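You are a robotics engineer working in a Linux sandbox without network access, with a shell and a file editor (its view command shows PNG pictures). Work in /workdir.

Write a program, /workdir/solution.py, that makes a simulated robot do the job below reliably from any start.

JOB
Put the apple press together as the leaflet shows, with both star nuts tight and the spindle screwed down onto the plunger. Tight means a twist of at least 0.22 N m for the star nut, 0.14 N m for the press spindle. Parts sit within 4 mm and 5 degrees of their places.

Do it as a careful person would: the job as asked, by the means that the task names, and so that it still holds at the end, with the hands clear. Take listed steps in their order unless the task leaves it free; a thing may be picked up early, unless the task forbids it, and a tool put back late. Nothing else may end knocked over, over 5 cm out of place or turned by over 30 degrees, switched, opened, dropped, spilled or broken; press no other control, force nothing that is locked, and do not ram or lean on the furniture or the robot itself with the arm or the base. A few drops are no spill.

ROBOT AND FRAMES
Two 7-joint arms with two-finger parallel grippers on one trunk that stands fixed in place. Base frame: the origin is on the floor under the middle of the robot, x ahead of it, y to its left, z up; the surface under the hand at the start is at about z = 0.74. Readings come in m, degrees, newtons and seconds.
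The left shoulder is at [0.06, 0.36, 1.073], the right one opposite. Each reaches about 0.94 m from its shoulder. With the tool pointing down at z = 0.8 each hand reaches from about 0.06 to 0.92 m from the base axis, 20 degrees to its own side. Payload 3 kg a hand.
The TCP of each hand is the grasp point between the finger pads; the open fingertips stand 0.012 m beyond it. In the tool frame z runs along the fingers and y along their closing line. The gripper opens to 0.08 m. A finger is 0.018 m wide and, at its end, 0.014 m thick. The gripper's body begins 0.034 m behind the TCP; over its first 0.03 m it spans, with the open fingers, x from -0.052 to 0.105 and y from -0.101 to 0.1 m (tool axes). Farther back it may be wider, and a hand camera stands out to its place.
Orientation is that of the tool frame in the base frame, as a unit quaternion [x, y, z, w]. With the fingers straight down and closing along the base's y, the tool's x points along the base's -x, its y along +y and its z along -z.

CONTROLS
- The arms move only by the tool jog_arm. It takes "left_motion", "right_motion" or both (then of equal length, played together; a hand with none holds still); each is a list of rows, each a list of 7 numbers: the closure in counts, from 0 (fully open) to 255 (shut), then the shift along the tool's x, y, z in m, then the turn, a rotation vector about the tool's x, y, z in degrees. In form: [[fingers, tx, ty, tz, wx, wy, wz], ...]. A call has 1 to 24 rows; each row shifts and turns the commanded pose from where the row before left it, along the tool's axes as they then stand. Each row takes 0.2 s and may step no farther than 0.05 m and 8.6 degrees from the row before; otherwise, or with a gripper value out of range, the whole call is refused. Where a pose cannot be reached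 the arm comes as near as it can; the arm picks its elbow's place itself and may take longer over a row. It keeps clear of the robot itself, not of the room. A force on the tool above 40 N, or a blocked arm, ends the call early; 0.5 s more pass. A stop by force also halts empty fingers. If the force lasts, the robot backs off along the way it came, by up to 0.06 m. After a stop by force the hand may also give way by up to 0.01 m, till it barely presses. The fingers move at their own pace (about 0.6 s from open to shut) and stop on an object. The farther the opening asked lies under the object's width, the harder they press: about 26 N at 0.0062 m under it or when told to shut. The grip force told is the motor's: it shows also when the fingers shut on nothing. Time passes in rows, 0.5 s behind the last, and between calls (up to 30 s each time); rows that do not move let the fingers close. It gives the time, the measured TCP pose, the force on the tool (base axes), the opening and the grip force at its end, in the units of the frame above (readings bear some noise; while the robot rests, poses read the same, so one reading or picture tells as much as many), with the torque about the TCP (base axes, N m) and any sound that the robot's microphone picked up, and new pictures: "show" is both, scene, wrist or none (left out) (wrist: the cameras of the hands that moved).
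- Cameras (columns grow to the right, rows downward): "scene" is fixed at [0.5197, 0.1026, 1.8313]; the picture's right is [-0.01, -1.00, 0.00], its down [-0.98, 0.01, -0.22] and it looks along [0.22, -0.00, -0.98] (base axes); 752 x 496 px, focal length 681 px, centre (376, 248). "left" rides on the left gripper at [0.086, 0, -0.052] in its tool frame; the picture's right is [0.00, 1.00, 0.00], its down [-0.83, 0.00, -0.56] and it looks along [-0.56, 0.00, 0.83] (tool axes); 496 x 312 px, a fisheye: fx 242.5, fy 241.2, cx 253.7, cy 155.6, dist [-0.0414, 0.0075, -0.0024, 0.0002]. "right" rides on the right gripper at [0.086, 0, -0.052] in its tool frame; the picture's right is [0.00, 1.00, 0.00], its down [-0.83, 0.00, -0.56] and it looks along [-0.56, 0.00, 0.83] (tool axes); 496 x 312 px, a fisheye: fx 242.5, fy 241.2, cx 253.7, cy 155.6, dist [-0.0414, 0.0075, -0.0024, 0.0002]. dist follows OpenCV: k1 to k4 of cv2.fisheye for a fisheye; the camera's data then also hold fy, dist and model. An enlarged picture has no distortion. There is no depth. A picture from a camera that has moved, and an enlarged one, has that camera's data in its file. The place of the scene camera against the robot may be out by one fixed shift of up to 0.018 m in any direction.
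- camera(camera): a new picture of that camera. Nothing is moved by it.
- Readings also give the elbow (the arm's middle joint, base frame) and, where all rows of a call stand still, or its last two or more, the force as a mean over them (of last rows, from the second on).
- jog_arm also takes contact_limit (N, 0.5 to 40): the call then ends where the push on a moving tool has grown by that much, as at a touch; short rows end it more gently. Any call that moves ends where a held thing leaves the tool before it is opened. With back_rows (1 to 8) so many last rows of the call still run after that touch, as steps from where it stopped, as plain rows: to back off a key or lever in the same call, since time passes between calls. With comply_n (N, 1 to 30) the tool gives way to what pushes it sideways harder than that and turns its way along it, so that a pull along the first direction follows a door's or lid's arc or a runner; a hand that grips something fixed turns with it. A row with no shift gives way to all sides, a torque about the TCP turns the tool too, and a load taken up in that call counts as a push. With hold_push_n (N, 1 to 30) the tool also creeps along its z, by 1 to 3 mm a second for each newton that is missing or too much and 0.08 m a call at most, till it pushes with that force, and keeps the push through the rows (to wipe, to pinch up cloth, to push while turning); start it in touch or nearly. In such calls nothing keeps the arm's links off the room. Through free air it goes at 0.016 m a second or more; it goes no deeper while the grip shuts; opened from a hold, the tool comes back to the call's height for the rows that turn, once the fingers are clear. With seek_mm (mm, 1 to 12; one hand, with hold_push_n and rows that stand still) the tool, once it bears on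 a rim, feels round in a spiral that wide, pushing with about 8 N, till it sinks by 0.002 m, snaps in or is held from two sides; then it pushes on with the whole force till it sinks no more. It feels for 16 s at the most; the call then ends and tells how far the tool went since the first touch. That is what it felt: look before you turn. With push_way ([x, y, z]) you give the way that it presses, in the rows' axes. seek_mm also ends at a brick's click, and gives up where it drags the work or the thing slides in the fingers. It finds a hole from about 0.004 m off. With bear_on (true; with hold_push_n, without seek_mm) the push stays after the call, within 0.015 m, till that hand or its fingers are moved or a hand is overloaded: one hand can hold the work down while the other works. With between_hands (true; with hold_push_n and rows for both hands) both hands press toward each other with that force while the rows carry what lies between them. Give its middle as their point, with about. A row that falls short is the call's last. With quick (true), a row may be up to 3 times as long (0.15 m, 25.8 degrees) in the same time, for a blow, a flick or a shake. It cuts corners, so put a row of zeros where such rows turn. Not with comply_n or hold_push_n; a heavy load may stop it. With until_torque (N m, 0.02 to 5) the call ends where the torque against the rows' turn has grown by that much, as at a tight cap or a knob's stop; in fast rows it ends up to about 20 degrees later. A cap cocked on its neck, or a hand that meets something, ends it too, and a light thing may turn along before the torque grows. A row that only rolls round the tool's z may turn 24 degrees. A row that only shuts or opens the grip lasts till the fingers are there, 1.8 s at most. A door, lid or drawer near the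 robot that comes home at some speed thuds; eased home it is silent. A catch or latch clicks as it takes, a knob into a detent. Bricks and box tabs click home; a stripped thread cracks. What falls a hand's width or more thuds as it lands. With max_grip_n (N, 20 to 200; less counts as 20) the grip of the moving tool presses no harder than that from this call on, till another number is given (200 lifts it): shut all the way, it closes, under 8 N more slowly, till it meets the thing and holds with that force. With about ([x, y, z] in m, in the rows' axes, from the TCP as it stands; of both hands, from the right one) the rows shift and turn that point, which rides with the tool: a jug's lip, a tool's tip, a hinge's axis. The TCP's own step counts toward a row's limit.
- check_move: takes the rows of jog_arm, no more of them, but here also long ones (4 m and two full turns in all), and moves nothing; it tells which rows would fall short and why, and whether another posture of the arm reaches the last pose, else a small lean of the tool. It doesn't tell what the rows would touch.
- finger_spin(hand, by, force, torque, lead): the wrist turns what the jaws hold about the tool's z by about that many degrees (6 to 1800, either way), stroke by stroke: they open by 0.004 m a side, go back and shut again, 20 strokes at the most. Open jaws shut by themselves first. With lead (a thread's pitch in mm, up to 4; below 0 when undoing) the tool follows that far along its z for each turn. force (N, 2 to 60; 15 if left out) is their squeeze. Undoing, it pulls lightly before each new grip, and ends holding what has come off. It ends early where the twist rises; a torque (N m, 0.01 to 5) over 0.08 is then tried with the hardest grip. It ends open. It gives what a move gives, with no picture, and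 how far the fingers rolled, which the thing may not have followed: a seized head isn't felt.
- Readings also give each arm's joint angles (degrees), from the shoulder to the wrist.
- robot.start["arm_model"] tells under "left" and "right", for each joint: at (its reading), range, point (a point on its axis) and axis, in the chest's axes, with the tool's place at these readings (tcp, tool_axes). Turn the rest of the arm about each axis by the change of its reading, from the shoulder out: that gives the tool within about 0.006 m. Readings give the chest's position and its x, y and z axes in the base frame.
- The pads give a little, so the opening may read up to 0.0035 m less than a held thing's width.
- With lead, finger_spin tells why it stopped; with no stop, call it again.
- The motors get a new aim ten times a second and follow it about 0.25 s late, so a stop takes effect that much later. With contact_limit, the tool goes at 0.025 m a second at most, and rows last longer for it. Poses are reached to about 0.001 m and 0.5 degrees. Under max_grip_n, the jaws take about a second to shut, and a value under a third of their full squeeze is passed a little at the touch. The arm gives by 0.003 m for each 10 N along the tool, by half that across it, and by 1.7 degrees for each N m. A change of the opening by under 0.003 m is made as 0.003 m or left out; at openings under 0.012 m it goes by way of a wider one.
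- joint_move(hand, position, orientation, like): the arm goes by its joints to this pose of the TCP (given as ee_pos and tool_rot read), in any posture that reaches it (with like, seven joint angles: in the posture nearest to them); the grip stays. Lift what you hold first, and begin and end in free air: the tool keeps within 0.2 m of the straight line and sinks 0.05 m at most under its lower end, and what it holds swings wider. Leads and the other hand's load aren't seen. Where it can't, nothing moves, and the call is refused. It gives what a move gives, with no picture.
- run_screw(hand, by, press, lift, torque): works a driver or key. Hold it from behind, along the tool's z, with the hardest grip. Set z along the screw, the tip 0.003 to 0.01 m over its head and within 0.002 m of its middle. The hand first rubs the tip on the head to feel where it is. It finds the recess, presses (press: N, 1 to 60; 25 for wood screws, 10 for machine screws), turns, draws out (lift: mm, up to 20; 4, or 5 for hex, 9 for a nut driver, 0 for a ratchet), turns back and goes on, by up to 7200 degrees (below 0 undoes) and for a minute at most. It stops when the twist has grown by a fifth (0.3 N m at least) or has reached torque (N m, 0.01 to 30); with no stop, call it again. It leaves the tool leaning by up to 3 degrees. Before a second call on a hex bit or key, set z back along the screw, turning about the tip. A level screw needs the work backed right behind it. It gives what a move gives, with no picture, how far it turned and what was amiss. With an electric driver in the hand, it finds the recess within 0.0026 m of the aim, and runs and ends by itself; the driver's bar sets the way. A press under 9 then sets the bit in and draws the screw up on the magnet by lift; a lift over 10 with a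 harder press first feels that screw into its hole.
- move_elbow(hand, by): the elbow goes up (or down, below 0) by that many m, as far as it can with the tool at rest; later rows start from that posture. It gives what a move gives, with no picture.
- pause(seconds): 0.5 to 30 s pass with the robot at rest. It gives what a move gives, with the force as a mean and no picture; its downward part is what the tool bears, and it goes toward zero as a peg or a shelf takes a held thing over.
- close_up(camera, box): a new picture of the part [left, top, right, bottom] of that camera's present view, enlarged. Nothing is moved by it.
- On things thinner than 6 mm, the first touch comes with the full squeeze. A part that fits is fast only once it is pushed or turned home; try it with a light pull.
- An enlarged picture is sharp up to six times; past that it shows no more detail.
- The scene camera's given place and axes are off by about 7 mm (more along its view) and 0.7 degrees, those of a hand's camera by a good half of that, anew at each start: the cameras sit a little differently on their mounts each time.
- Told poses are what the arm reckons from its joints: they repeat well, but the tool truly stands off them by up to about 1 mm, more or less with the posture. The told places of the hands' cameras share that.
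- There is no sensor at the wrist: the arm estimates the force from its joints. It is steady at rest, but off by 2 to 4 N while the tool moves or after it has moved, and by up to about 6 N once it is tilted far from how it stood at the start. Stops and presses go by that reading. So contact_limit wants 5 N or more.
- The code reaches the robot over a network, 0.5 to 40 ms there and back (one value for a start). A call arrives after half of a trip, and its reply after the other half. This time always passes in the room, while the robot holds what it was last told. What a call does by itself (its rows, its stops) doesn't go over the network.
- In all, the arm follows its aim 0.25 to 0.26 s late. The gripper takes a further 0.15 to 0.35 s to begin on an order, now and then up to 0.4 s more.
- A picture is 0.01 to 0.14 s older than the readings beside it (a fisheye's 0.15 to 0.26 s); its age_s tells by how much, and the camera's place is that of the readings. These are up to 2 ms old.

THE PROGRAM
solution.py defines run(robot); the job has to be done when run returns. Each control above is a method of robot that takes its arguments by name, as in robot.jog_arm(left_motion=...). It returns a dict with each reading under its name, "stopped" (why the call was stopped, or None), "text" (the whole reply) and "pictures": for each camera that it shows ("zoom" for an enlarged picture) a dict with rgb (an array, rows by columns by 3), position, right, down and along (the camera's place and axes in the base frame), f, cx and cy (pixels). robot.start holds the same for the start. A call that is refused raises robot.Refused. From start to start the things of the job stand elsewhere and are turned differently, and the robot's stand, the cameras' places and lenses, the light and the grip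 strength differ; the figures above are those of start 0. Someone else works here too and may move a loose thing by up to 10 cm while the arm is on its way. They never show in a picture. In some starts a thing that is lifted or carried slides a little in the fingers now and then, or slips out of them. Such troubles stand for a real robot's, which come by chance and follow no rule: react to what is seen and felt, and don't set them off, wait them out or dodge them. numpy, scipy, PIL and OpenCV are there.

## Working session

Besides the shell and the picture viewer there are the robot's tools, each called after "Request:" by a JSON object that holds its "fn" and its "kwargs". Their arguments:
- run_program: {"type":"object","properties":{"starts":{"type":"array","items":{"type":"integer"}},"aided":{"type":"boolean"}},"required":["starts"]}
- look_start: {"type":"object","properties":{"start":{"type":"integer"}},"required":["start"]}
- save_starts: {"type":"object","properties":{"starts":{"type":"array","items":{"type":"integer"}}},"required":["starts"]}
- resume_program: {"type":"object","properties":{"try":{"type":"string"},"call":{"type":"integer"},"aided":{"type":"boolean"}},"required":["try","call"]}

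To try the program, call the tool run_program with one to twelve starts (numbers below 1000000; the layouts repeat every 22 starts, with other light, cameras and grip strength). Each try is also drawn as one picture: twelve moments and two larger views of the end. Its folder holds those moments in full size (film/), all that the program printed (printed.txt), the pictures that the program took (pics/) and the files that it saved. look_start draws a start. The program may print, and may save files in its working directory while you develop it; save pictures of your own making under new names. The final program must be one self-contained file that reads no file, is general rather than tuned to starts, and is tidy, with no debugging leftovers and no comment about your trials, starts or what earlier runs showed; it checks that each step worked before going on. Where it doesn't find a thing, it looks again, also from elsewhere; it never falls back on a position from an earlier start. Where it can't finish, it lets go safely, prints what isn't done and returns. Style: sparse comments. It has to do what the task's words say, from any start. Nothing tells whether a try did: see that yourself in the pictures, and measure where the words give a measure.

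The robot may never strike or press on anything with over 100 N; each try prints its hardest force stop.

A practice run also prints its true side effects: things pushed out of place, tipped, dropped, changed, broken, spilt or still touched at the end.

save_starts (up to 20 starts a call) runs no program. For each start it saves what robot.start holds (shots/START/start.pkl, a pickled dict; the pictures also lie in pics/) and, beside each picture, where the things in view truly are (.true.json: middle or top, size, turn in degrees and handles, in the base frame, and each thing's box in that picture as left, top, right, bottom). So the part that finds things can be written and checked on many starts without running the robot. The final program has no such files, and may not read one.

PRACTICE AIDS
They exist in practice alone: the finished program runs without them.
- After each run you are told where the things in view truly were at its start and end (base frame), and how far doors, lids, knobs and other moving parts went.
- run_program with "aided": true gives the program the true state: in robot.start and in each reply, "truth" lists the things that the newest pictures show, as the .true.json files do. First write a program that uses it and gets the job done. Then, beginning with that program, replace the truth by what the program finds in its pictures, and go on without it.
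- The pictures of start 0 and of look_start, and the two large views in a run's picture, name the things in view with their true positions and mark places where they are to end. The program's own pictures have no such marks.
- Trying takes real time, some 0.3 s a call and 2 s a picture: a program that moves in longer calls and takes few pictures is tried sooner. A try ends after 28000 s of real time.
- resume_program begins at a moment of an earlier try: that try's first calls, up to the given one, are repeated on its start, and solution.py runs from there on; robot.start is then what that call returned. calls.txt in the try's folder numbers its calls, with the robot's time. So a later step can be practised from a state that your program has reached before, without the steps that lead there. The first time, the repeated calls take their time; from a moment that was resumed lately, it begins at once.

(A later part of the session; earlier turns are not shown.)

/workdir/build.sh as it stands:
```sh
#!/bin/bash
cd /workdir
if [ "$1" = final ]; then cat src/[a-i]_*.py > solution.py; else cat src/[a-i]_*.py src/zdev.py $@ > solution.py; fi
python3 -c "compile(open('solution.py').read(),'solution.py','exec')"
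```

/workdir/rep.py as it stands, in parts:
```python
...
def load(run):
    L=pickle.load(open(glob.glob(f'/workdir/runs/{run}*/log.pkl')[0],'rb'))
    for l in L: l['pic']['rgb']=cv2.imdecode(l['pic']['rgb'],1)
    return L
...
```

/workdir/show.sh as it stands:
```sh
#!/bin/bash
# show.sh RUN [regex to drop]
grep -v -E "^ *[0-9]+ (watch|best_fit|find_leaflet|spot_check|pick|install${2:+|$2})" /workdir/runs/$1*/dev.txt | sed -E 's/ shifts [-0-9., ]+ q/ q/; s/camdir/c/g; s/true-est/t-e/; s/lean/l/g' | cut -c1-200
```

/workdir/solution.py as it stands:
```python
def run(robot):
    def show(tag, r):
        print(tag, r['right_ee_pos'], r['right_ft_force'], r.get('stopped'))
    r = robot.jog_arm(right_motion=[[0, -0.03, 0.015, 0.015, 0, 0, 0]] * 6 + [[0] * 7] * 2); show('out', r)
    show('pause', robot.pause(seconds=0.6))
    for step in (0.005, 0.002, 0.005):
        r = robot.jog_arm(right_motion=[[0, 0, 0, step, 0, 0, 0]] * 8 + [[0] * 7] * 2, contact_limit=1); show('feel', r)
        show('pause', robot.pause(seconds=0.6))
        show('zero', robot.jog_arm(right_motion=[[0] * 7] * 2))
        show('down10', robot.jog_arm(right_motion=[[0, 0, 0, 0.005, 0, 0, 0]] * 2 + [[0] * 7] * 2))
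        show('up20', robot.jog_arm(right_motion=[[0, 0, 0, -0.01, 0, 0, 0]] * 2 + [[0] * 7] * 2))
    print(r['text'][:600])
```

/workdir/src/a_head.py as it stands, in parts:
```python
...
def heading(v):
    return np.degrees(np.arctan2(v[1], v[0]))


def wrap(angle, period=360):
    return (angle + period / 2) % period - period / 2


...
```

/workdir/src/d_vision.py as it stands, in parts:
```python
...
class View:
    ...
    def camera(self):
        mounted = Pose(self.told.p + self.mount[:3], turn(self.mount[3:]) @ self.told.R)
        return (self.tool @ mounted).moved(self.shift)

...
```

```bash
cd /workdir && ./build.sh && ls runs | tail -5
```

```text
029_start10
029_start6
029_start7
029_start8
030_start6
```

Request:
{"fn": "run_program", "kwargs": {"starts": [6,11,12,13], "aided": true}}

```text
start 6: the program ran to its end; ended at 1436 s after 727 calls; force stops 0; side effects: none; picture: runs/031_start6/film.png
truly, at the start (base frame, m): juice dish middle [0.66, 0.35, 0.755], turned -90.0 degrees; slatted cage middle [0.807, 0.542, 0.782], turned -63.0 degrees; press plunger middle [0.836, 0.385, 0.798], turned -81.0 degrees; spacer tube middle [0.87, -0.159, 0.851], turned -115.0 degrees; spacer tube middle [0.843, -0.218, 0.851], turned -115.0 degrees; cross beam middle [0.609, -0.125, 0.755], turned -107.0 degrees; star nut middle [0.788, -0.072, 0.751], turned -128.0 degrees; star nut middle [0.719, -0.126, 0.751], turned -97.0 degrees; press spindle middle [0.807, -0.295, 0.792], turned -115.0 degrees; apple press base middle [0.77, 0.11, 0.832], turned -90.0 degrees
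truly, at the end (base frame, m): juice dish middle [0.77, 0.109, 0.772], turned -147.0 degrees; slatted cage middle [0.769, 0.11, 0.803], turned -94.0 degrees; press plunger middle [0.769, 0.11, 0.824], turned -73.0 degrees; spacer tube middle [0.768, 0.007, 0.823], turned -105.0 degrees; spacer tube middle [0.769, 0.213, 0.823], turned -118.0 degrees; cross beam middle [0.769, 0.109, 0.905], turned -90.0 degrees; star nut middle [0.769, 0.007, 0.923], turned -173.0 degrees; star nut middle [0.77, 0.213, 0.923], turned -130.0 degrees; press spindle middle [0.769, 0.109, 0.93], turned -88.0 degrees
trouble: the juice dish slipped out of the left hand

start 11: the program ran to its end; ended at 1437 s after 727 calls; force stops 0; side effects: none; picture: runs/031_start11/film.png
truly, at the start (base frame, m): juice dish middle [0.66, 0.345, 0.755], turned -91.0 degrees; slatted cage middle [0.685, 0.524, 0.782], turned -64.0 degrees; press plunger middle [0.807, 0.384, 0.798], turned -89.0 degrees; spacer tube middle [0.802, -0.084, 0.851], turned -86.0 degrees; spacer tube middle [0.807, -0.149, 0.851], turned -86.0 degrees; cross beam middle [0.59, -0.186, 0.755], turned -103.0 degrees; star nut middle [0.679, -0.15, 0.751], turned -129.0 degrees; star nut middle [0.688, -0.237, 0.751], turned -68.0 degrees; press spindle middle [0.813, -0.234, 0.792], turned -86.0 degrees; peg block middle [0.808, -0.159, 0.78], turned -86.0 degrees; apple press base middle [0.77, 0.11, 0.832], turned -90.0 degrees
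truly, at the end (base frame, m): juice dish middle [0.769, 0.109, 0.772], turned -147.0 degrees; slatted cage middle [0.768, 0.108, 0.803], turned 12.0 degrees; press plunger middle [0.767, 0.11, 0.824], turned -74.0 degrees; spacer tube middle [0.769, 0.213, 0.823], turned -30.0 degrees; spacer tube middle [0.766, 0.006, 0.823], turned -77.0 degrees; cross beam middle [0.769, 0.109, 0.905], turned -91.0 degrees; star nut middle [0.769, 0.212, 0.923], turned -131.0 degrees; star nut middle [0.767, 0.006, 0.923], turned -69.0 degrees; press spindle middle [0.769, 0.109, 0.93], turned -82.0 degrees
trouble: the cage is not where it was

start 12: the program ran to its end; ended at 1422 s after 724 calls; force stops 0; side effects: none; picture: runs/031_start12/film.png
truly, at the start (base frame, m): juice dish middle [0.626, 0.368, 0.755], turned -94.0 degrees; slatted cage middle [0.823, 0.508, 0.782], turned -92.0 degrees; press plunger middle [0.816, 0.304, 0.798], turned -97.0 degrees; spacer tube middle [0.792, -0.134, 0.851], turned -94.0 degrees; spacer tube middle [0.787, -0.199, 0.851], turned -94.0 degrees; cross beam middle [0.611, -0.16, 0.755], turned -75.0 degrees; star nut middle [0.708, -0.058, 0.751], turned -94.0 degrees; star nut middle [0.699, -0.178, 0.751], turned -100.0 degrees; press spindle middle [0.781, -0.284, 0.792], turned -94.0 degrees; peg block middle [0.786, -0.209, 0.78], turned -94.0 degrees; apple press base middle [0.77, 0.11, 0.832], turned -90.0 degrees
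truly, at the end (base frame, m): juice dish middle [0.77, 0.11, 0.772], turned -155.0 degrees; slatted cage middle [0.769, 0.11, 0.803], turned -124.0 degrees; press plunger middle [0.77, 0.11, 0.824], turned -94.0 degrees; spacer tube middle [0.77, 0.213, 0.823], turned -46.0 degrees; spacer tube middle [0.769, 0.007, 0.823], turned -82.0 degrees; cross beam middle [0.769, 0.11, 0.905], turned -90.0 degrees; star nut middle [0.77, 0.213, 0.923], turned -100.0 degrees; star nut middle [0.769, 0.007, 0.923], turned -86.0 degrees; press spindle middle [0.769, 0.11, 0.93], turned -97.0 degrees
trouble: the juice dish is not where it was

start 13: the program ran to its end; ended at 1363 s after 668 calls; force stops 0; side effects: none; picture: runs/031_start13/film.png
truly, at the start (base frame, m): juice dish middle [0.629, 0.349, 0.755], turned -95.0 degrees; slatted cage middle [0.795, 0.538, 0.782], turned -81.0 degrees; press plunger middle [0.802, 0.393, 0.798], turned -109.0 degrees; spacer tube middle [0.817, -0.148, 0.851], turned -79.0 degrees; spacer tube middle [0.83, -0.212, 0.851], turned -79.0 degrees; cross beam middle [0.576, -0.055, 0.755], turned -83.0 degrees; star nut middle [0.673, -0.053, 0.751], turned -84.0 degrees; star nut middle [0.727, -0.217, 0.751], turned -82.0 degrees; press spindle middle [0.846, -0.296, 0.792], turned -79.0 degrees; peg block middle [0.832, -0.222, 0.78], turned -79.0 degrees; apple press base middle [0.77, 0.11, 0.832], turned -90.0 degrees
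truly, at the end (base frame, m): juice dish middle [0.769, 0.11, 0.772], turned -142.0 degrees; slatted cage middle [0.769, 0.11, 0.803], turned -116.0 degrees; press plunger middle [0.769, 0.109, 0.824], turned -109.0 degrees; spacer tube middle [0.769, 0.007, 0.823], turned -61.0 degrees; spacer tube middle [0.769, 0.213, 0.823], turned -90.0 degrees; cross beam middle [0.769, 0.109, 0.905], turned -90.0 degrees; star nut middle [0.769, 0.213, 0.923], turned -80.0 degrees; star nut middle [0.768, 0.007, 0.923], turned -83.0 degrees; press spindle middle [0.769, 0.109, 0.93], turned -32.0 degrees
```

```bash
cd /workdir; grep -E "!!|END|off aim|RELAY|check_move|examine|LOST|heard" runs/031_start*/dev.txt | cut -c1-190; ./show.sh 031_start11 "find|wound|unwind"
```

```text
runs/031_start11/dev.txt:  76 examine star nut (679.0,-149.9,740.0) lean0.0 | true-est -0.0,-0.1,0.2 tilt 0  [10s c75 v17]
runs/031_start11/dev.txt:  82 examine star nut (687.9,-237.2,740.0) lean0.1 | true-est 0.0,0.2,0.2 tilt 0  [6s c85 v19]
runs/031_start11/dev.txt: 117 !! spot_check: the cage is not where it was q [0.28] call 142 view 31
runs/031_start11/dev.txt: 130 examine cage (706.2,602.7,740.1) lean0.1 | true-est -1.2,-0.7,-0.1 tilt 0  [7s c164 v37]
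runs/031_start11/dev.txt: 717 END undone [] calls 727 views 149 robot time 1436.8
runs/031_start12/dev.txt:  73 examine star nut (708.6,-58.1,740.0) lean0.1 | true-est -0.6,0.1,0.2 tilt 0  [9s c75 v17]
runs/031_start12/dev.txt:  80 examine star nut (699.3,-178.5,740.0) lean0.0 | true-est -0.3,0.5,0.2 tilt 0  [7s c85 v19]
runs/031_start12/dev.txt:  84 !! spot_check: the juice dish is not where it was q [0.12] call 92 view 20
runs/031_start12/dev.txt:  95 examine juice dish (706.2,405.5,740.1) lean0.1 | true-est -1.2,0.5,-0.1 tilt 0  [5s c115 v26]
runs/031_start12/dev.txt: 718 END undone [] calls 724 views 147 robot time 1421.5
runs/031_start13/dev.txt:  74 examine star nut (672.7,-53.1,740.0) lean0.1 | true-est 0.3,0.1,0.2 tilt 0  [11s c76 v17]
runs/031_start13/dev.txt:  82 examine star nut (726.3,-216.5,740.0) lean0.1 | true-est 0.8,-0.5,0.2 tilt 0  [8s c87 v19]
runs/031_start13/dev.txt: 690    off aim wrench left 0.2,-0.1,0.3 [0.  0.3 1.2] n 1 c 664 [13.7, 44.3, 8.7, 68.1, -6.4, 68.3, -38.0] []
runs/031_start13/dev.txt: 692 END undone [] calls 668 views 140 robot time 1363.0
runs/031_start6/dev.txt:  76 examine star nut (787.9,-71.5,740.0) lean0.1 | true-est 0.1,-0.5,0.2 tilt 0  [10s c75 v17]
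runs/031_start6/dev.txt:  89 examine star nut None  [6s c97 v23]
runs/031_start6/dev.txt: 103 examine star nut (718.7,-125.5,740.0) lean0.0 | true-est 0.3,-0.5,0.2 tilt 0  [7s c119 v29]
runs/031_start6/dev.txt: 111 !! pick: the juice dish slipped out of the left hand q [0.75, 0.75] call 136 view 31
runs/031_start6/dev.txt: 124 examine juice dish (657.9,353.9,740.2) lean0.2 | true-est 0.1,0.0,-0.2 tilt 0  [5s c161 v37]
runs/031_start6/dev.txt: 733 END undone [] calls 727 views 160 robot time 1435.9
  35 calibrate 770.3,110.2,739.9 yaw 90.08 q0.76 L -2.1,-0.2,-0.0,-6.4,-0.0,-3.6 R 5.3,1.4,-2.1,1.5,6.8,-0.6  [34s c55 v11]
  76 examine star nut (679.0,-149.9,740.0) l0.0 | t-e -0.0,-0.1,0.2 tilt 0  [10s c75 v17]
  82 examine star nut (687.9,-237.2,740.0) l0.1 | t-e 0.0,0.2,0.2 tilt 0  [6s c85 v19]
  84 choose juice dish left grasp0 cost 0.32 pick(622.0,278.7,763.3) l20@60 c150 place(693.8,110.1,779.8) l20@-0 c90  [2s c88 v19]
  91 measure juice dish (655.4,345.0,769.7) l1.5 | t-e -1.1,0.2,1.3 tilt 1 slid 4.9 q0.83 [0s c101 v22]
 100 measure juice dish (770.0,111.6,792.9) l0.3 | t-e -0.1,-0.6,1.1 tilt 0 slid 1.5 q0.76 [0s c111 v24]
 104 lower at 0.1,0.2,-0.3 stopped True F [-0.5, 1.0, -0.9] J [8, 46, 13, 103, -48, 21, -31] b13  [2s c117 v24]
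 107 inspect juice dish (771.1,109.9,756.3) l0.3 | t-e 0.0,0.2,0.7 tilt 0 off 0.8,-0.4,-0.6 q0.78 [0s c122 v26]
 114    wound right [18.0, -21.0, -28.0, 134.0, -11.0, 65.0, -4.0]
 114 choose cage left grasp0 cost 0.00 pick(657.6,482.3,801.8) l0@-150 c146 place(726.6,85.0,822.9) l0@-45 c120  [2s c138 v30]
 117 !! spot_check: the cage is not where it was q [0.28] call 142 view 31
 130 examine cage (706.2,602.7,740.1) l0.1 | t-e -1.2,-0.7,-0.1 tilt 0  [7s c164 v37]
 132 choose cage left grasp1 cost 0.22 pick(730.6,646.9,802.0) l0@-169 c151 place(734.5,145.9,822.8) l0@-45 c-135  [2s c167 v37]
 139 measure cage (707.4,601.0,768.8) l0.5 | t-e -1.1,1.1,1.2 tilt 0 slid 1.0 q0.86 [0s c181 v40]
 149 measure cage (770.8,110.6,794.3) l0.1 | t-e -0.7,-1.6,0.7 tilt 0 slid 1.3 q0.63 [0s c191 v42]
 153 lower at 0.6,-0.3,0.5 stopped True F [-1.6, -0.8, 0.3] J [14, 46, 4, 87, -4, 46, 65] b46  [3s c197 v42]
 155 inspect cage (771.4,109.8,760.5) l0.0 | t-e -0.4,-1.8,0.5 tilt 0 off 1.1,-0.4,-0.3 q0.70 [0s c202 v44]
 161 choose plunger left grasp0 cost 0.27 pick(807.9,384.4,826.9) l0@1 c134 place(770.2,110.3,853.4) l0@-45 c150  [1s c215 v48]
 167 measure plunger (807.4,383.1,770.1) l0.3 | t-e -0.6,1.2,1.4 tilt 0 slid 0.5 q0.80 [0s c228 v51]
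 176 measure plunger (770.0,110.5,873.7) l0.3 | t-e -0.7,0.5,0.8 tilt 0 slid 1.2 q0.63 [0s c238 v53]
 182 lower at -0.5,0.8,0.3 stopped True F [-1.4, -0.1, 0.4] J [15, 52, 7, 72, -7, 57, -7] b57  [4s c245 v53]
 184 inspect plunger (769.5,111.0,766.3) l0.0 | t-e -0.5,0.0,1.2 tilt 0 off -0.7,0.7,-0.1 q0.69 [0s c250 v55]
 195 choose spacer tube left grasp4 cost 1.08 pick(800.4,-84.8,888.9) l33@-41 c139 place(770.1,212.8,896.8) l33@15 c-165  [4s c267 v59]
 202 measure spacer tube (802.4,-84.8,836.5) l0.1 | t-e -0.5,0.7,-1.0 tilt 0 slid 1.0 q0.61 [0s c281 v62]
 211 measure spacer tube (770.5,212.4,950.6) l0.1 | t-e -0.4,0.6,-0.1 tilt 0 slid 1.4 q0.81 [0s c291 v65]
 220 lower at -0.0,-0.8,-0.6 stopped False F [-1.8, -1.6, -0.9] J [32, 37, -23, 106, -18, 11, 49] b9  [6s c302 v65]
 223 inspect spacer tube (769.4,212.8,756.6) l0.2 | t-e 0.8,0.4,-0.1 tilt 0 off -0.8,0.0,-0.2 q0.61 [0s c308 v68]
 232 choose spacer tube right grasp4 cost 0.87 pick(805.4,-149.2,888.9) l33@19 c-161 place(770.4,7.8,896.9) l33@30 c-150  [4s c325 v72]
 239 measure spacer tube (807.5,-149.3,835.2) l0.3 | t-e -0.8,0.0,0.3 tilt 0 slid 0.6 q0.55,0.29,0.30,0.40,0.47,0.27,0.48 [0s c339 v75]
 246 measure spacer tube (770.7,8.7,950.8) l0.5 | t-e -0.3,-1.0,0.7 tilt 0 slid 1.1 q0.66 [0s c349 v78]
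 254 lower at 0.6,0.4,0.4 stopped False F [-0.9, -0.7, -1.0] J [26, 46, 1, 89, 4, 12, -7] b12  [6s c358 v78]
 257 inspect spacer tube (770.5,7.4,756.5) l0.1 | t-e -0.4,-0.4,-0.0 tilt 0 off 0.1,-0.3,-0.4 q0.64 [0s c364 v81]
 263 choose cross beam left grasp1 cost 0.00 pick(590.4,-186.0,754.3) l0@-15 c77 place(770.2,110.3,904.4) l0@-45 c90  [1s c381 v85]
 271 measure cross beam (588.2,-185.8,768.6) l0.2 | t-e 0.9,0.8,1.5 tilt 0 slid 1.0 q0.90 [0s c397 v88]
 281 measure cross beam (770.8,111.3,951.0) l0.7 | t-e 0.1,-1.4,1.1 tilt 1 slid 1.8 q0.84 [0s c408 v92]
 290 lower at 1.1,0.1,-0.5 stopped True F [-0.4, -1.6, -1.4] J [17, 48, 4, 71, -3, 61, -69] b61  [6s c419 v92]
 293 inspect cross beam (771.5,110.2,889.6) l0.3 | t-e -0.4,-0.3,0.6 tilt 0 off 1.3,-0.1,-0.3 q0.77 [0s c426 v96]
 300    wound right [17.0, -20.0, -27.0, 133.0, -10.0, 65.0, -5.0]
 300 choose star nut left grasp2 cost 0.28 pick(679.0,-149.9,756.0) l15@-39 c141 place(770.1,212.8,936.8) l15@-15 c165  [2s c442 v100]
 306 measure star nut (676.2,-147.5,769.7) l0.7 | t-e 2.7,-1.4,-0.5 tilt 0 slid 2.9 q0.56,0.19,0.41,0.19,0.15,0.55,0.19 [0s c455 v103]
 315 measure star nut (773.8,213.2,950.4) l0.3 | t-e 0.2,-0.2,0.8 tilt 1 slid 2.8 q0.65 [0s c465 v105]
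 320 lower at -0.4,0.4,-0.6 stopped False F [-3.5, -1.5, 6.0] J [11, 32, 0, 97, 3, 35, -6] b35  [3s c472 v105]
 322 inspect star nut (769.8,212.9,921.1) l0.2 | t-e 0.2,0.1,0.1 tilt 0 off -0.3,0.1,0.3 q0.71 [0s c477 v107]
 352    call 490 finger_spin ['fingers rolled: 720.0']
 354 follow_thread star nut (770.1,212.8,917.3) l0.0 | t-e -0.1,0.2,0.9 tilt 0 tool 770.0,213.8,932.5 shift 0.4,-0.1,-0.3 q0.70,0.70,0.69 [1s c492 v110]
 377    call 494 finger_spin ['fingers rolled: 720.0']
 378 follow_thread star nut (770.1,212.8,914.2) l0.0 | t-e -0.1,0.2,1.0 tilt 0 tool 769.7,213.6,929.2 shift 0.5,-0.2,-0.2 q0.71,0.71,0.70 [1s c496 v111]
 406    call 498 finger_spin ['fingers rolled: 720.0']
 407 follow_thread star nut (770.1,212.8,911.2) l0.0 | t-e -0.1,0.2,1.0 tilt 0 tool 769.8,213.3,926.8 shift 0.6,-0.2,-0.2 q0.71,0.72,0.69 [1s c500 v112]
 416    call 502 finger_spin ['fingers rolled: 27.0', 'stopped: the twist at the wrist rose to the torque asked for']
 416 follow_thread star nut (770.1,212.8,911.3) l0.0 | t-e -0.1,0.2,0.9 tilt 0 tool 769.7,212.9,925.7 shift 0.6,-0.1,-0.1 q0.68,0.68,0.70 [1s c504 v113]
 429 wrench True Mz 0.15 -0.02@128.3 0.22@128.0 0.23@127.7 0.01@127.3 0.48@126.7 0.13@126.4 0.14@125.7 0.05@125.2 0.13@125.0 0.48@124.5 0.36@124.1 0.61@123.5 0.11@123.0  [12s c518 v113]
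 434 choose star nut right grasp2 cost 0.25 pick(688.0,-237.2,756.0) l15@22 c-158 place(770.3,7.8,936.9) l15@45 c-135  [1s c532 v117]
 441 measure star nut (684.7,-239.5,770.2) l0.5 | t-e 3.2,1.5,0.0 tilt 0 slid 3.6 q0.50,0.14,0.41,0.20,0.21,0.21,0.34 [0s c548 v120]
 448 measure star nut (773.3,9.9,951.6) l0.8 | t-e -0.1,-0.8,0.6 tilt 1 slid 4.5 q0.59 [0s c557 v122]
 453 lower at 0.0,-0.2,-0.7 stopped False F [-0.7, 0.8, 5.7] J [17, 48, 14, 72, -7, 46, -15] b46  [3s c567 v122]
 456 inspect star nut (770.2,7.7,921.1) l0.2 | t-e -0.1,-0.7,0.1 tilt 0 off -0.2,-0.1,0.1 q0.67 [0s c572 v124]
 483    call 585 finger_spin ['fingers rolled: 720.0']
 484 follow_thread star nut (770.3,7.8,917.5) l0.0 | t-e -0.3,-0.8,0.7 tilt 0 tool 770.2,6.9,932.6 shift 0.7,0.0,-0.2 q0.74,0.74,0.74 [1s c587 v127]
 508    call 589 finger_spin ['fingers rolled: 720.0']
 510 follow_thread star nut (770.3,7.8,914.6) l0.0 | t-e -0.3,-0.8,0.6 tilt 0 tool 770.1,6.9,929.0 shift 0.6,0.1,-0.2 q0.75,0.74,0.75 [1s c591 v128]
 536    call 593 finger_spin ['fingers rolled: 720.0']
 537 follow_thread star nut (770.3,7.8,911.6) l0.0 | t-e -0.3,-0.8,0.6 tilt 0 tool 769.7,7.0,925.3 shift 0.8,0.1,-0.3 q0.72,0.72,0.72 [1s c595 v129]
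 544    call 597 finger_spin ['fingers rolled: 11.0', 'stopped: the twist at the wrist rose to the torque asked for']
 545 follow_thread star nut (770.3,7.8,911.4) l0.0 | t-e -0.3,-0.8,0.8 tilt 0 tool 769.8,7.8,926.3 shift 0.9,-0.4,-0.2 q0.68,0.68,0.68 [1s c599 v130]
 569 wrench False Mz 0.08 -0.03@84.3 0.12@83.9 0.11@83.5 0.03@83.0 0.22@82.3 0.18@81.9 -0.02@81.4 0.22@80.9 0.09@80.5 0.05@80.0 0.24@79.4 0.26@78.9 0.12@78.4 0.11@77.9 -0.05@77.3 0.22@76.8 0.02@76.4 -
 576    call 627 finger_spin ['fingers rolled: 1.0', 'stopped: the twist at the wrist rose to the torque asked for']
 577 follow_thread star nut (770.3,7.8,911.7) l0.0 | t-e -1.3,-0.8,0.5 tilt 0 tool 769.0,7.6,926.5 shift 1.7,-0.2,-0.2 q0.67,0.68,0.68 [1s c629 v131]
 585 wrench True Mz 0.06 0.07@67.6 0.18@67.3 0.37@66.9 0.20@66.6 0.26@66.0 0.33@65.5 0.43@65.0 0.17@65.0  [9s c638 v131]
 591 choose spindle right grasp4 cost 0.40 pick(812.5,-233.6,834.0) l28@27 c-154 place(771.4,110.3,983.9) l28@30 c-150  [1s c652 v135]
 597 measure spindle (817.0,-231.0,833.2) l0.6 | t-e -2.6,-1.9,0.1 tilt 0 slid 1.4 q0.52,0.62,0.49,0.32,0.31,0.38,0.30 [0s c666 v138]
 605 measure spindle (772.3,109.7,947.6) l0.2 | t-e -2.2,-0.8,-0.3 tilt 0 slid 1.1 q0.60 [0s c676 v140]
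 611 lower at -0.1,-0.2,-0.7 stopped False F [3.6, -0.2, 5.8] J [27, 51, 10, 64, -14, 39, 10] b38  [3s c686 v140]
 613 inspect spindle (770.2,110.5,893.2) l0.3 | t-e -1.4,-1.3,0.1 tilt 0 off -1.3,0.2,-0.6 q0.67 [0s c691 v142]
 643    call 702 finger_spin ['fingers rolled: 720.0']
 644 follow_thread spindle (771.5,110.2,888.9) l0.0 | t-e -2.5,-1.2,0.4 tilt 0 tool 769.1,108.8,976.2 shift 2.0,0.7,0.2 q0.68,0.68,0.68 [1s c704 v145]
 671    call 706 finger_spin ['fingers rolled: 720.0']
 672 follow_thread spindle (771.5,110.2,885.2) l0.0 | t-e -2.5,-1.2,1.1 tilt 0 tool 769.5,108.5,972.4 shift 1.9,0.7,0.1 q0.68,0.67,0.68 [1s c708 v146]
 700    call 710 finger_spin ['fingers rolled: 720.0']
 701 follow_thread spindle (771.5,110.2,881.7) l0.0 | t-e -2.5,-1.2,0.6 tilt 0 tool 769.0,109.4,968.7 shift 1.9,0.6,0.3 q0.68,0.70,0.69 [1s c712 v147]
 707    call 714 finger_spin ['fingers rolled: 1.0', 'stopped: the twist at the wrist rose to the torque asked for']
 708 follow_thread spindle (771.5,110.2,881.6) l0.0 | t-e -2.5,-1.2,0.7 tilt 0 tool 768.7,109.9,968.8 shift 2.3,0.6,0.3 q0.67,0.66,0.71 [1s c716 v148]
 716 wrench True Mz 0.21 0.14@108.6 0.34@108.4 0.33@107.7 0.33@107.7 0.34@107.2 0.50@106.8 0.13@105.8  [7s c724 v148]
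 717 END undone [] calls 727 views 149 robot time 1436.8
```

```bash
cd /workdir && cat > t20.py <<'E'
import pickle,sys,glob,numpy as np
for f in sorted(glob.glob(f'runs/{sys.argv[1]}*/log.pkl')):
    L=pickle.load(open(f,'rb')); print(f)
    for i,l in enumerate(L):
        if l['tag']=='follow_thread' or i and L[i-1]['tag']=='follow_thread':
            T=[t for t in l['truth'] if t['name'] in('star nut','press spindle','apple press base') and t['centre'][2]>0.82]
            print(i,l['tag'],l['hand'],round(l['w'],4),round(np.degrees(np.arctan2(l['R'][1,0],l['R'][0,0]))),[(t['name'][-4:],np.round(np.array(t['centre'])*1000,1).tolist(),t.get('yaw',t.get('turn'))) for t in T])
print(L[-1]['truth'][0])
E
python3 t20.py 031_start11; grep -h wrench runs/031_start*/dev.txt | cut -c1-400
```

```text
runs/031_start11/log.pkl
110 follow_thread left 0.0548 105 [(' nut', [770.0, 213.0, 929.0], -106.0), ('base', [770.0, 110.0, 832.0], -90.0)]
111 follow_thread left 0.0548 104 [(' nut', [770.0, 213.0, 926.0], -106.0), ('base', [770.0, 110.0, 832.0], -90.0)]
112 follow_thread left 0.0548 104 [(' nut', [770.0, 213.0, 923.0], -106.0), ('base', [770.0, 110.0, 832.0], -90.0)]
113 follow_thread left 0.0548 128 [(' nut', [770.0, 213.0, 923.0], -127.0), ('base', [770.0, 110.0, 832.0], -90.0)]
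114 survey left 0.0797 -180 [(' nut', [770.0, 213.0, 923.0], -130.0)]
127 follow_thread left 0.0548 105 [(' nut', [770.0, 213.0, 923.0], -130.0), (' nut', [770.0, 7.0, 929.0], -46.0), ('base', [770.0, 110.0, 832.0], -90.0)]
128 follow_thread left 0.0548 104 [(' nut', [770.0, 213.0, 923.0], -130.0), (' nut', [770.0, 7.0, 926.0], -47.0), ('base', [770.0, 110.0, 832.0], -90.0)]
129 follow_thread left 0.0548 103 [(' nut', [770.0, 213.0, 923.0], -130.0), (' nut', [770.0, 7.0, 923.0], -49.0), ('base', [770.0, 110.0, 832.0], -90.0)]
130 follow_thread left 0.0545 84 [(' nut', [770.0, 213.0, 923.0], -130.0), (' nut', [770.0, 7.0, 923.0], -61.0), ('base', [770.0, 110.0, 832.0], -90.0)]
131 follow_thread left 0.0537 68 [(' nut', [769.0, 213.0, 923.0], -131.0), (' nut', [769.0, 7.0, 923.0], -68.0), ('base', [769.0, 110.0, 832.0], -90.0)]
132 survey left 0.0797 -180 [(' nut', [769.0, 212.0, 923.0], -131.0), (' nut', [767.0, 6.0, 923.0], -69.0)]
145 follow_thread left 0.0667 117 [(' nut', [769.0, 212.0, 923.0], -131.0), (' nut', [767.0, 6.0, 923.0], -69.0), ('ndle', [769.0, 109.0, 937.0], -81.0), ('base', [768.0, 109.0, 832.0], -91.0)]
146 follow_thread left 0.0664 117 [(' nut', [769.0, 212.0, 923.0], -131.0), (' nut', [767.0, 6.0, 923.0], -69.0), ('ndle', [769.0, 109.0, 934.0], -80.0), ('base', [768.0, 109.0, 832.0], -91.0)]
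147 follow_thread left 0.0653 116 [(' nut', [769.0, 212.0, 923.0], -131.0), (' nut', [767.0, 6.0, 923.0], -69.0), ('ndle', [769.0, 109.0, 930.0], -79.0), ('base', [768.0, 109.0, 832.0], -91.0)]
148 follow_thread left 0.0653 108 [(' nut', [769.0, 212.0, 923.0], -131.0), (' nut', [767.0, 6.0, 923.0], -69.0), ('ndle', [769.0, 109.0, 930.0], -80.0), ('base', [768.0, 109.0, 832.0], -91.0)]
{'name': 'juice dish', 'centre': [0.769, 0.109, 0.772], 'size': [0.16, 0.16, 0.031], 'yaw': -147.0, 'tilt': 0, 'foot_top_z': [0.757, 0.788]}
 429 wrench True Mz 0.15 -0.02@128.3 0.22@128.0 0.23@127.7 0.01@127.3 0.48@126.7 0.13@126.4 0.14@125.7 0.05@125.2 0.13@125.0 0.48@124.5 0.36@124.1 0.61@123.5 0.11@123.0  [12s c518 v113]
 569 wrench False Mz 0.08 -0.03@84.3 0.12@83.9 0.11@83.5 0.03@83.0 0.22@82.3 0.18@81.9 -0.02@81.4 0.22@80.9 0.09@80.5 0.05@80.0 0.24@79.4 0.26@78.9 0.12@78.4 0.11@77.9 -0.05@77.3 0.22@76.8 0.02@76.4 -0.10@75.8 -0.03@75.3 0.16@74.8 0.12@74.2 0.07@73.6 0.17@73.2 0.21@72.8 0.22@72.2 0.18@72.2  [24s c626 v130]
 585 wrench True Mz 0.06 0.07@67.6 0.18@67.3 0.37@66.9 0.20@66.6 0.26@66.0 0.33@65.5 0.43@65.0 0.17@65.0  [9s c638 v131]
 716 wrench True Mz 0.21 0.14@108.6 0.34@108.4 0.33@107.7 0.33@107.7 0.34@107.2 0.50@106.8 0.13@105.8  [7s c724 v148]
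 440 wrench True Mz 0.04 -0.11@123.0 0.16@123.0 0.31@122.6 0.35@122.1 0.40@121.7 0.14@120.9  [5s c542 v113]
 588 wrench True Mz 0.14 -0.21@82.3 0.23@82.0 0.36@81.7 0.31@81.1 0.39@80.8 0.40@80.3 0.46@79.8 0.41@79.4 0.47@78.9 0.44@78.6 0.49@78.1 0.48@77.7 0.35@77.2 0.40@76.7 0.65@75.9 0.24@75.5  [17s c635 v130]
 716 wrench True Mz 0.13 0.17@115.7 0.40@115.5 0.31@114.9 0.33@114.9 0.26@114.4 0.27@113.8 0.23@113.3 0.27@112.7 0.47@112.7 0.33@111.8  [7s c721 v146]
 433 wrench True Mz -0.09 -0.10@86.4 -0.05@86.2 0.26@85.8 0.34@85.2 0.03@85.2  [5s c495 v106]
 574 wrench True Mz -0.30 -0.25@82.9 -0.02@82.6 -0.27@82.3 -0.29@81.9 0.00@81.2 0.07@80.7 -0.32@80.8  [7s c580 v123]
 690    off aim wrench left 0.2,-0.1,0.3 [0.  0.3 1.2] n 1 c 664 [13.7, 44.3, 8.7, 68.1, -6.4, 68.3, -38.0] []
 691 wrench True Mz 0.10 0.10@121.4 0.32@121.4 0.30@120.8 0.28@120.3 0.28@120.3 0.34@119.6 0.58@119.6 0.08@118.7  [6s c665 v139]
 453 wrench True Mz -0.09 0.17@127.5 -0.40@127.2 -0.04@126.8 -0.18@126.5 0.25@125.7 0.22@125.5 -0.08@124.8 0.58@124.3 0.00@123.7  [8s c561 v125]
 591 wrench True Mz -0.12 -0.05@83.4 -0.13@83.0 -0.05@82.7 0.02@82.5 -0.01@81.7 0.25@81.1 -0.12@80.9  [7s c643 v142]
 732 wrench True Mz -0.03 -0.02@101.8 0.21@101.7 0.23@101.1 0.38@100.9 -0.07@100.1  [4s c724 v159]
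```

```bash
cd /workdir && ls runs | tr '\n' ' '; grep -l -E "until_torque|moment|Mz" src/*.py; cat src/e9.py; cat src/x1.py; ls *.md *.txt 2>/dev/null
```

```text
003_start2 004_start10 005_start2 006_start2 007_start2 008_start2 009_start2 010_start2 011_start2 012_start2 013_start2 014_start2 015_start2 016_start2 017_start2 018_start2 019_start2 020_start1 021_start0 021_start10 021_start11 021_start12 021_start13 021_start3 021_start4 021_start5 021_start6 021_start7 021_start8 021_start9 022_start0 022_start3 022_start4 022_start5 023_start2 024_start0 024_start2 025_start0 026_start1 026_start3 027_start0 027_start2 027_start4 027_start5 028_start10 028_start4 028_start6 028_start7 028_start8 028_start9 029_start10 029_start6 029_start7 029_start8 030_start6 031_start11 031_start12 031_start13 031_start6 src/e_arm.py
src/i_job.py
src/xlib.py
src/zdev.py
import json
def now(A,name,near):
    c=[t for t in A.d.get('truth',[]) if t['name']==name]
    return min(c,key=lambda t:np.linalg.norm(np.array(t['centre'])-near)) if c else None
def carry(A,name,c,Rg,g,w,path):
    A.g=int((0.08-w)/0.08*255)
    fly(A,[min(c[0]+g[0],0.8),c[1]+g[1],1.02],Rg,None)
    A.go(c+g-Rg[:,2]*0.07,tag=None); A.snap(name+' pre'); 
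    t=[t for t in LOG[-1]['truth'] if t['name']==name]
    t=min(t,key=lambda t:np.linalg.norm(np.array(t['centre'])[:2]-c[:2])); c2=np.array(t['centre'][:2]+[0.74])
    if np.linalg.norm(c2-c)>0.003: print('MOVED',name,c,c2,t); c=c2;  A.go(c+g-Rg[:,2]*0.07,tag=None)
    A.zoom(name+' pre',t['centre'],90)
    if A.go(c+g,step=0.01,contact_limit=8,tag=None): print('BLOCKED',name,now(A,name,c)); A.go([min(c[0]+g[0],0.8),c[1]+g[1],1.02],tag=None); return
    t=now(A,name,t['centre']); 
    if np.linalg.norm(np.array(t['centre'])[:2]-c[:2])>0.003: print('MOVED LATE',name,c,t)
    A.jog([[255,0,0,0,0,0,0]],None); A.g=255; t0=now(A,name,t['centre']); off=np.array(t0['centre'])-A.p; last=np.zeros(3); lt=t0['tilt']; T0=A.d['time']; w0=A.w; ff=A.ff
    pts=[c+g+[0,0,0.06]]+[np.array(p) for p in path]; pts=pts+[None]*3+pts[::-1]
    for k,p in enumerate(pts):
        if p is None: A.jog([[255,0,0,0,0,0,0.]]*5,None)
        else: A.go(p,tag=None,step=0.01 if k==0 else 0.04)
        t=now(A,name,A.p+off); e=np.array(t['centre'])-A.p-off
        if np.linalg.norm(e-last)>0.003 or abs(t['tilt']-lt)>2 or A.d['stopped']:
            print('SLIP',name,'leg',k,'dt %.1f'%(A.d['time']-T0),(e*1000).round(0),'tilt',t['tilt'],'yaw',t['yaw']-t0['yaw'],'w',w0,A.w,'p',A.p,A.d['stopped'],[l for l in A.d['text'].split('\n') if 'heard' in l]); last=e; lt=t['tilt']; A.snap(name+' slip')
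            if np.linalg.norm(e)>0.05 or A.w<0.002:
                A.sync(); A.go([A.p[0],A.p[1],1.05],tag=None); A.snap('dropped'); print('   ends',now(A,name,t['centre'])); return
        if k==len(path): A.snap(name+' held')
    A.go(c+g-last*[1,1,1]-[0,0,0.003],step=0.005,contact_limit=6,tag=None)
    A.g=int((0.08-w)/0.08*255); A.jog([[A.g,0,0,0,0,0,0]],None)
    A.go(A.cp-Rg[:,2]*0.05,tag=None); A.go([min(A.cp[0],0.8),A.cp[1],1.02],tag=None)
    print('ok',name,'ff',ff,'w',w0)
def run(robot):
    L=Arm(robot,'left'); R=Arm(robot,'right')
    fly(L,[0.58,0.36,1.14],orient(),None); fly(R,[0.58,-0.17,1.14],orient(),None)
    for A in (L,R): A.snap('survey'); A.snap('surveyz',[103,5,403,305])
    T=LOG[0]['truth']+LOG[2]['truth']
    b=[0.77,0.11,0.79]
    fly(R,[0.55,-0.4,1.08],orient(),None)
    for d,o in ((0.34,(0,0,0)),(0.34,(-90,0,0)),(0.3,(0,34,180)),(0.34,(45,5,0)),(0.36,(-25,20,0))):
        fly(L,aim(b,d,orient(*o)),orient(*o),None); L.snap('cal'); L.snap('calz',[118,20,388,290])
        if np.linalg.norm(L.p-L.cp)>0.003: L.rep('go')
    fly(L,[0.55,0.45,1.08],orient(),None)
    for d,o in ((0.34,(30,0,0)),(0.35,(85,10,0)),(0.3,(35,34,180)),(0.34,(-15,10,0)),(0.38,(40,22,0))):
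        fly(R,aim(b,d,orient(*o)),orient(*o),None); R.snap('cal'); R.snap('calz',[118,20,388,290])
        if np.linalg.norm(R.p-R.cp)>0.003: R.rep('go')
    fly(R,[0.55,-0.4,1.08],orient(),None)
    def pos(n,k=0):
        u=[]
        for t in T:
            if t['name']==n and t['centre'] not in [x['centre'] for x in u]: u.append(t)
        t=sorted(u,key=lambda t:t['centre'][0])[k]; return np.array(t['centre'][:2]+[0.74]),t['yaw']
    c,_=pos('juice dish'); carry(L,'juice dish',c,orient(0,20,90),np.array([-0.0765,0,0.023]),0.033,[[0.57,0.25,0.83],[0.57,0.11,0.83],[0.693,0.11,0.83]])
    c,_=pos('slatted cage'); carry(L,'slatted cage',c,orient(0,0,90),np.array([-0.0505,0,0.072]),0.036,[[0.6,0.5,0.88],[0.6,0.11,0.88],[0.72,0.11,0.88]])
    c,_=pos('press plunger'); carry(L,'press plunger',c,orient(0,10,0),np.array([0,0,0.097]),0.07,[[c[0]-0.03,c[1],0.97],[0.68,0.3,0.97],[0.68,0.11,0.97],[0.77,0.11,0.97]])
    fly(L,[0.55,0.45,1.08],orient(),None)
    c,y=pos('cross beam'); carry(R,'cross beam',c,orient(y+180),np.array([0,0,0.0145]),0.06,[[0.62,-0.05,0.97],[0.7,0.0,0.97],[0.7,0.05,0.96]])
    c,y=pos('star nut'); carry(R,'star nut',c,orient(0),np.array([0,0,0.0145]),0.056,[[c[0],c[1],0.97],[0.7,0.0,0.97],[0.75,0.0,0.96]])
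    c,y=pos('spacer tube'); carry(R,'spacer tube',c,orient(y+90,50),np.array([0,0,0.16]),0.045,[[c[0]-0.02,c[1],1.06],[0.77,0.0,1.06]])
    c,y=pos('press spindle'); carry(R,'press spindle',c,orient(y+90,30),np.array([0,0,0.09]),0.08,[[c[0]-0.02,c[1],1.04],[0.77,0.1,1.04]])
    save()
import pickle
LOG=[]
_V=View.__init__
def _init(self,picture,tool,width,mount,shift):
    _V(self,picture,tool,width,mount,shift); LOG.append(dict(tag=TAG[0],pic=picture,p=tool.p,R=tool.R,w=width,hand=TAG[1]))
View.__init__=_init
TAG=['','']
def aimcam(T,d,R): return Pose(np.array(T)-R@CAMERA.at([0,0,d]),R)
def go(A,goal):
    A.follow(A.sweep(A.aim,[],goal)); p1=A.pose; A.rest(); p2=A.pose; A.rest(); p3=A.pose
    print(A.side,'err',((p1.p-goal.p)*1000).round(1),'then',((p2.p-p1.p)*1000).round(1),((p3.p-p2.p)*1000).round(1),np.degrees(rotvec(p3.R@goal.R.T)).round(2),'roll %.0f'%A.roll(goal),'spare %.3f'%A.spare_reach(goal),A.robot.pause(seconds=0.5)[A.side+'_joint angles'])
def run(robot):
    L,R=Arm(robot,'left'),Arm(robot,'right')
    go(L,Pose([0.58,0.36,1.14],orient())); go(R,Pose([0.58,-0.17,1.14],orient()))
    for A in (L,R): TAG[:]='surveyz',A.side; A.look((A.pose@CAMERA).at([0,0,0.4]),1)
    b=[0.77,0.11,0.79]; base=Thing(BASE,Pose([0.77,0.11,0.74],rz(-90)))
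    go(R,Pose([0.55,-0.4,1.08],orient()))
    for A,os,park in ((L,((0.34,(0,0,0)),(0.34,(-90,0,0)),(0.3,(0,34,180)),(0.34,(45,5,0)),(0.36,(-25,20,0))),0.45),(R,((0.34,(30,0,0)),(0.35,(85,10,0)),(0.3,(35,34,180)),(0.34,(-15,10,0)),(0.38,(40,22,0))),-0.4)):
        for d,o in os:
            go(A,aimcam(b,d,orient(*o))); TAG[:]='calz',A.side; A.look((A.pose@CAMERA).at([0,0,0.4]),0.22)
            for x in ENDS: TAG[0]='tip'; A.look(base.pose.at([x,0,0.175]),0.02)
        go(A,Pose([0.55,park,1.08],orient()))
    go(R,Pose([0.6,-0.05,1.0],orient(0,30)))
    for o in ((-90,50,0),(-45,45,0)):
        go(L,aimcam(R.pose.at([0,0,-0.08]),0.3,orient(*o))); TAG[:]='hand','left'; L.look(R.pose.at([0,0,-0.1]),0.17); LOG[-1]['other']=(R.pose.p,R.pose.R)
    print(robot.check_move(right_motion=[[0,0,0,0.1,0,0,0],[0,-0.4,0,0.0,0,0,0]])['text'][:600])
    pickle.dump(LOG,open('log.pkl','wb'))
m1.txt
m2.txt
```

```bash
cd /workdir && sed -n 590,600p runs/031_start11/calls.txt | cut -c1-220; cat > src/x4.py <<'E'
def run(robot):
    side='left'
    def rd(r):
        R=Rotation.from_quat(r[side+'_tool_rot']).as_matrix(); return heading(R[:,0])
    def tr(r):
        T=[t for t in r.get('truth',[]) if t['name'] in('star nut','apple press base') and t['centre'][2]>0.82 and t['centre'][1]<0.15]
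        return [(round(t['centre'][0]*1000),round(t['centre'][1]*1000),t['yaw']) for t in T]
    r=robot.pause(seconds=0.6); print('idle',r[side+'_moment'],r[side+'_ft_force'],tr(r))
    robot.camera(camera='left')
    r=robot.jog_arm(left_motion=[[255,0,0,0,0,0,0]]*3); y0=rd(r); print('shut',r[side+'_moment'],r[side+'_ft_force'],r[side+'_width'],r[side+'_finger_force'],tr(r))
    for k in range(1,34):
        r=robot.jog_arm(left_motion=[[255,0,0,0,0,0,1.0]]+[[255,0,0,0,0,0,0]]*2)
        m=r[side+'_moment'][2]; lag=wrap(rd(r)-y0+k)
        p=robot.pause(seconds=1.0)
        print(k,'lag %.2f %.2f Mz %.2f %.2f'%(lag,wrap(rd(p)-y0+k),m,p[side+'_moment'][2]),p[side+'_ft_force'],p[side+'_width'],tr(p),[l for l in r['text'].split('\n') if 'heard' in l], 'J7 %.1f'%p[side+'_joint angles'][6])
    r=robot.jog_arm(left_motion=[[80,0,0,0,0,0,0]]*3); p=robot.pause(seconds=1.0); print('open',wrap(rd(p)-y0+k),p[side+'_moment'],p[side+'_ft_force'],tr(p))
    print(p['text'])
E
cat src/a_head.py src/x4.py > solution.py
```

```text
590 1031.9 s pause
591 1032.0 s close_up
592 1033.5 s jog_arm
593 1087.0 s finger_spin
594 1088.1 s pause
595 1088.1 s close_up
596 1089.6 s jog_arm
597 1102.8 s finger_spin
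598 1103.9 s pause
599 1103.9 s close_up
600 1105.4 s jog_arm
```

Request:
{"fn": "resume_program", "kwargs": {"try": "031_start11", "call": 596, "aided": true}}

```text
start 11: the program ran to its end; ended at 1183 s after 71 calls; force stops 0; side effects: none; picture: runs/032_start11/film.png
truly, at the start (base frame, m): juice dish middle [0.66, 0.345, 0.755], turned -91.0 degrees; slatted cage middle [0.685, 0.524, 0.782], turned -64.0 degrees; press plunger middle [0.807, 0.384, 0.798], turned -89.0 degrees; spacer tube middle [0.802, -0.084, 0.851], turned -86.0 degrees; spacer tube middle [0.807, -0.149, 0.851], turned -86.0 degrees; cross beam middle [0.59, -0.186, 0.755], turned -103.0 degrees; star nut middle [0.679, -0.15, 0.751], turned -129.0 degrees; star nut middle [0.688, -0.237, 0.751], turned -68.0 degrees; press spindle middle [0.813, -0.234, 0.792], turned -86.0 degrees; peg block middle [0.808, -0.159, 0.78], turned -86.0 degrees; apple press base middle [0.77, 0.11, 0.832], turned -90.0 degrees
truly, at the end (base frame, m): juice dish middle [0.77, 0.11, 0.772], turned -147.0 degrees; slatted cage middle [0.769, 0.109, 0.803], turned 12.0 degrees; press plunger middle [0.768, 0.111, 0.824], turned -74.0 degrees; spacer tube middle [0.769, 0.213, 0.823], turned -30.0 degrees; spacer tube middle [0.768, 0.007, 0.823], turned -76.0 degrees; cross beam middle [0.77, 0.109, 0.905], turned -90.0 degrees; star nut middle [0.77, 0.213, 0.923], turned -131.0 degrees; star nut middle [0.768, 0.007, 0.923], turned -67.0 degrees; press spindle middle [0.813, -0.234, 0.792], turned -86.0 degrees; apple press base middle [0.769, 0.11, 0.832], turned -90.0 degrees; peg block middle [0.808, -0.159, 0.78], turned -86.0 degrees
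6 [(769, 7, -64.0), (769, 110, -90.0)] [] J7 -65.2
19 lag 0.50 0.33 Mz 0.15 0.20 [3.3, -5.3, -0.8] 0.0356 [(769, 7, -64.0), (769, 110, -90.0)] [] J7 -65.9
20 lag 0.60 0.12 Mz 0.38 0.05 [-3.2, -4.7, -0.1] 0.0356 [(769, 7, -65.0), (769, 110, -90.0)] [] J7 -67.1
21 lag 0.55 0.38 Mz 0.21 0.18 [-13.3, 2.1, 3.5] 0.0356 [(769, 7, -65.0), (769, 110, -90.0)] [] J7 -68.0
22 lag 0.49 0.17 Mz 0.39 0.17 [-2.4, -4.8, 0.5] 0.0356 [(769, 7, -66.0), (769, 110, -90.0)] [] J7 -69.0
23 lag 0.43 0.11 Mz 0.30 0.12 [-1.8, -2.9, -0.6] 0.0354 [(768, 7, -66.0), (769, 110, -90.0)] [] J7 -69.9
24 lag 0.54 0.21 Mz 0.39 0.06 [-4.7, -2.5, 0.3] 0.0354 [(768, 7, -66.0), (769, 110, -90.0)] [] J7 -70.9
25 lag 0.48 0.32 Mz 0.39 0.10 [-3.0, -4.7, -0.8] 0.0354 [(768, 7, -66.0), (769, 110, -90.0)] [] J7 -71.7
26 lag 0.33 -0.06 Mz 0.41 0.18 [-0.7, -5.7, 0.5] 0.0354 [(768, 7, -67.0), (769, 110, -90.0)] [] J7 -73.0
27 lag 0.12 -0.20 Mz 0.24 0.05 [-7.7, -1.8, 3.0] 0.0354 [(768, 7, -67.0), (769, 110, -90.0)] [] J7 -74.1
28 lag 0.38 0.06 Mz 0.23 0.18 [-6.7, 1.8, 3.3] 0.0354 [(768, 7, -67.0), (769, 110, -90.0)] [] J7 -74.9
29 lag 0.08 -0.17 Mz 0.20 0.14 [-0.9, -3.0, -1.7] 0.0351 [(768, 7, -67.0), (769, 110, -90.0)] [] J7 -76.0
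30 lag 0.35 -0.07 Mz 0.16 0.07 [-5.1, -2.9, 0.0] 0.0351 [(768, 7, -67.0), (769, 110, -90.0)] [] J7 -76.9
31 lag -0.05 -0.21 Mz 0.20 0.01 [-8.3, -0.2, 4.4] 0.0348 [(768, 7, -67.0), (769, 110, -90.0)] [] J7 -77.9
32 lag 0.37 -0.04 Mz 0.21 0.04 [-11.6, 1.1, 4.9] 0.0348 [(768, 7, -67.0), (769, 110, -90.0)] [] J7 -78.6
33 lag -0.02 -0.28 Mz 0.22 0.00 [-4.4, -3.4, -1.1] 0.0348 [(768, 7, -67.0), (769, 110, -90.0)] [] J7 -79.9
open -0.27779323225445296 [0.07, -0.15, 0.07] [-2.6, 0.0, 1.4] [(768, 7, -67.0), (769, 110, -90.0)]
time: 1183.2
left_ee_pos: [0.7699, 0.0076, 0.9269]
left_tool_rot: [0.82, 0.572, 0.001, 0.001]
left_ft_force: [-2.6, 0.0, 1.4]
left_mean force: [-2.46, -0.06, 1.38]
left_moment: [0.07, -0.15, 0.07]
left_width: 0.0548
left_finger_force: 0.0
left_joint angles: [20.2, 59.3, 12.9, 48.2, -11.5, 73.4, -80.0]
left_elbow: [0.347, 0.2351, 1.1649]
right_ee_pos: [0.4998, -0.4602, 1.1005]
right_tool_rot: [0.002, 1.0, 0.002, 0.0]
right_ft_force: [-0.3, -0.8, -0.1]
right_mean force: [-0.34, -0.74, 0.03]
right_moment: [0.0, 0.0, 0.13]
right_width: 0.0797
right_finger_force: 0.0
right_joint angles: [-11.0, -17.9, -1.7, 133.5, -0.4, 64.4, -12.3]
right_elbow: [0.041, -0.359, 1.399]
chest position: [-0.0001, -0.0, 1.0729]
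chest axes: [[1.0, 0.0, 0.0], [0.0, 1.0, 0.0], [0.0, 0.0, 1.0]]
```

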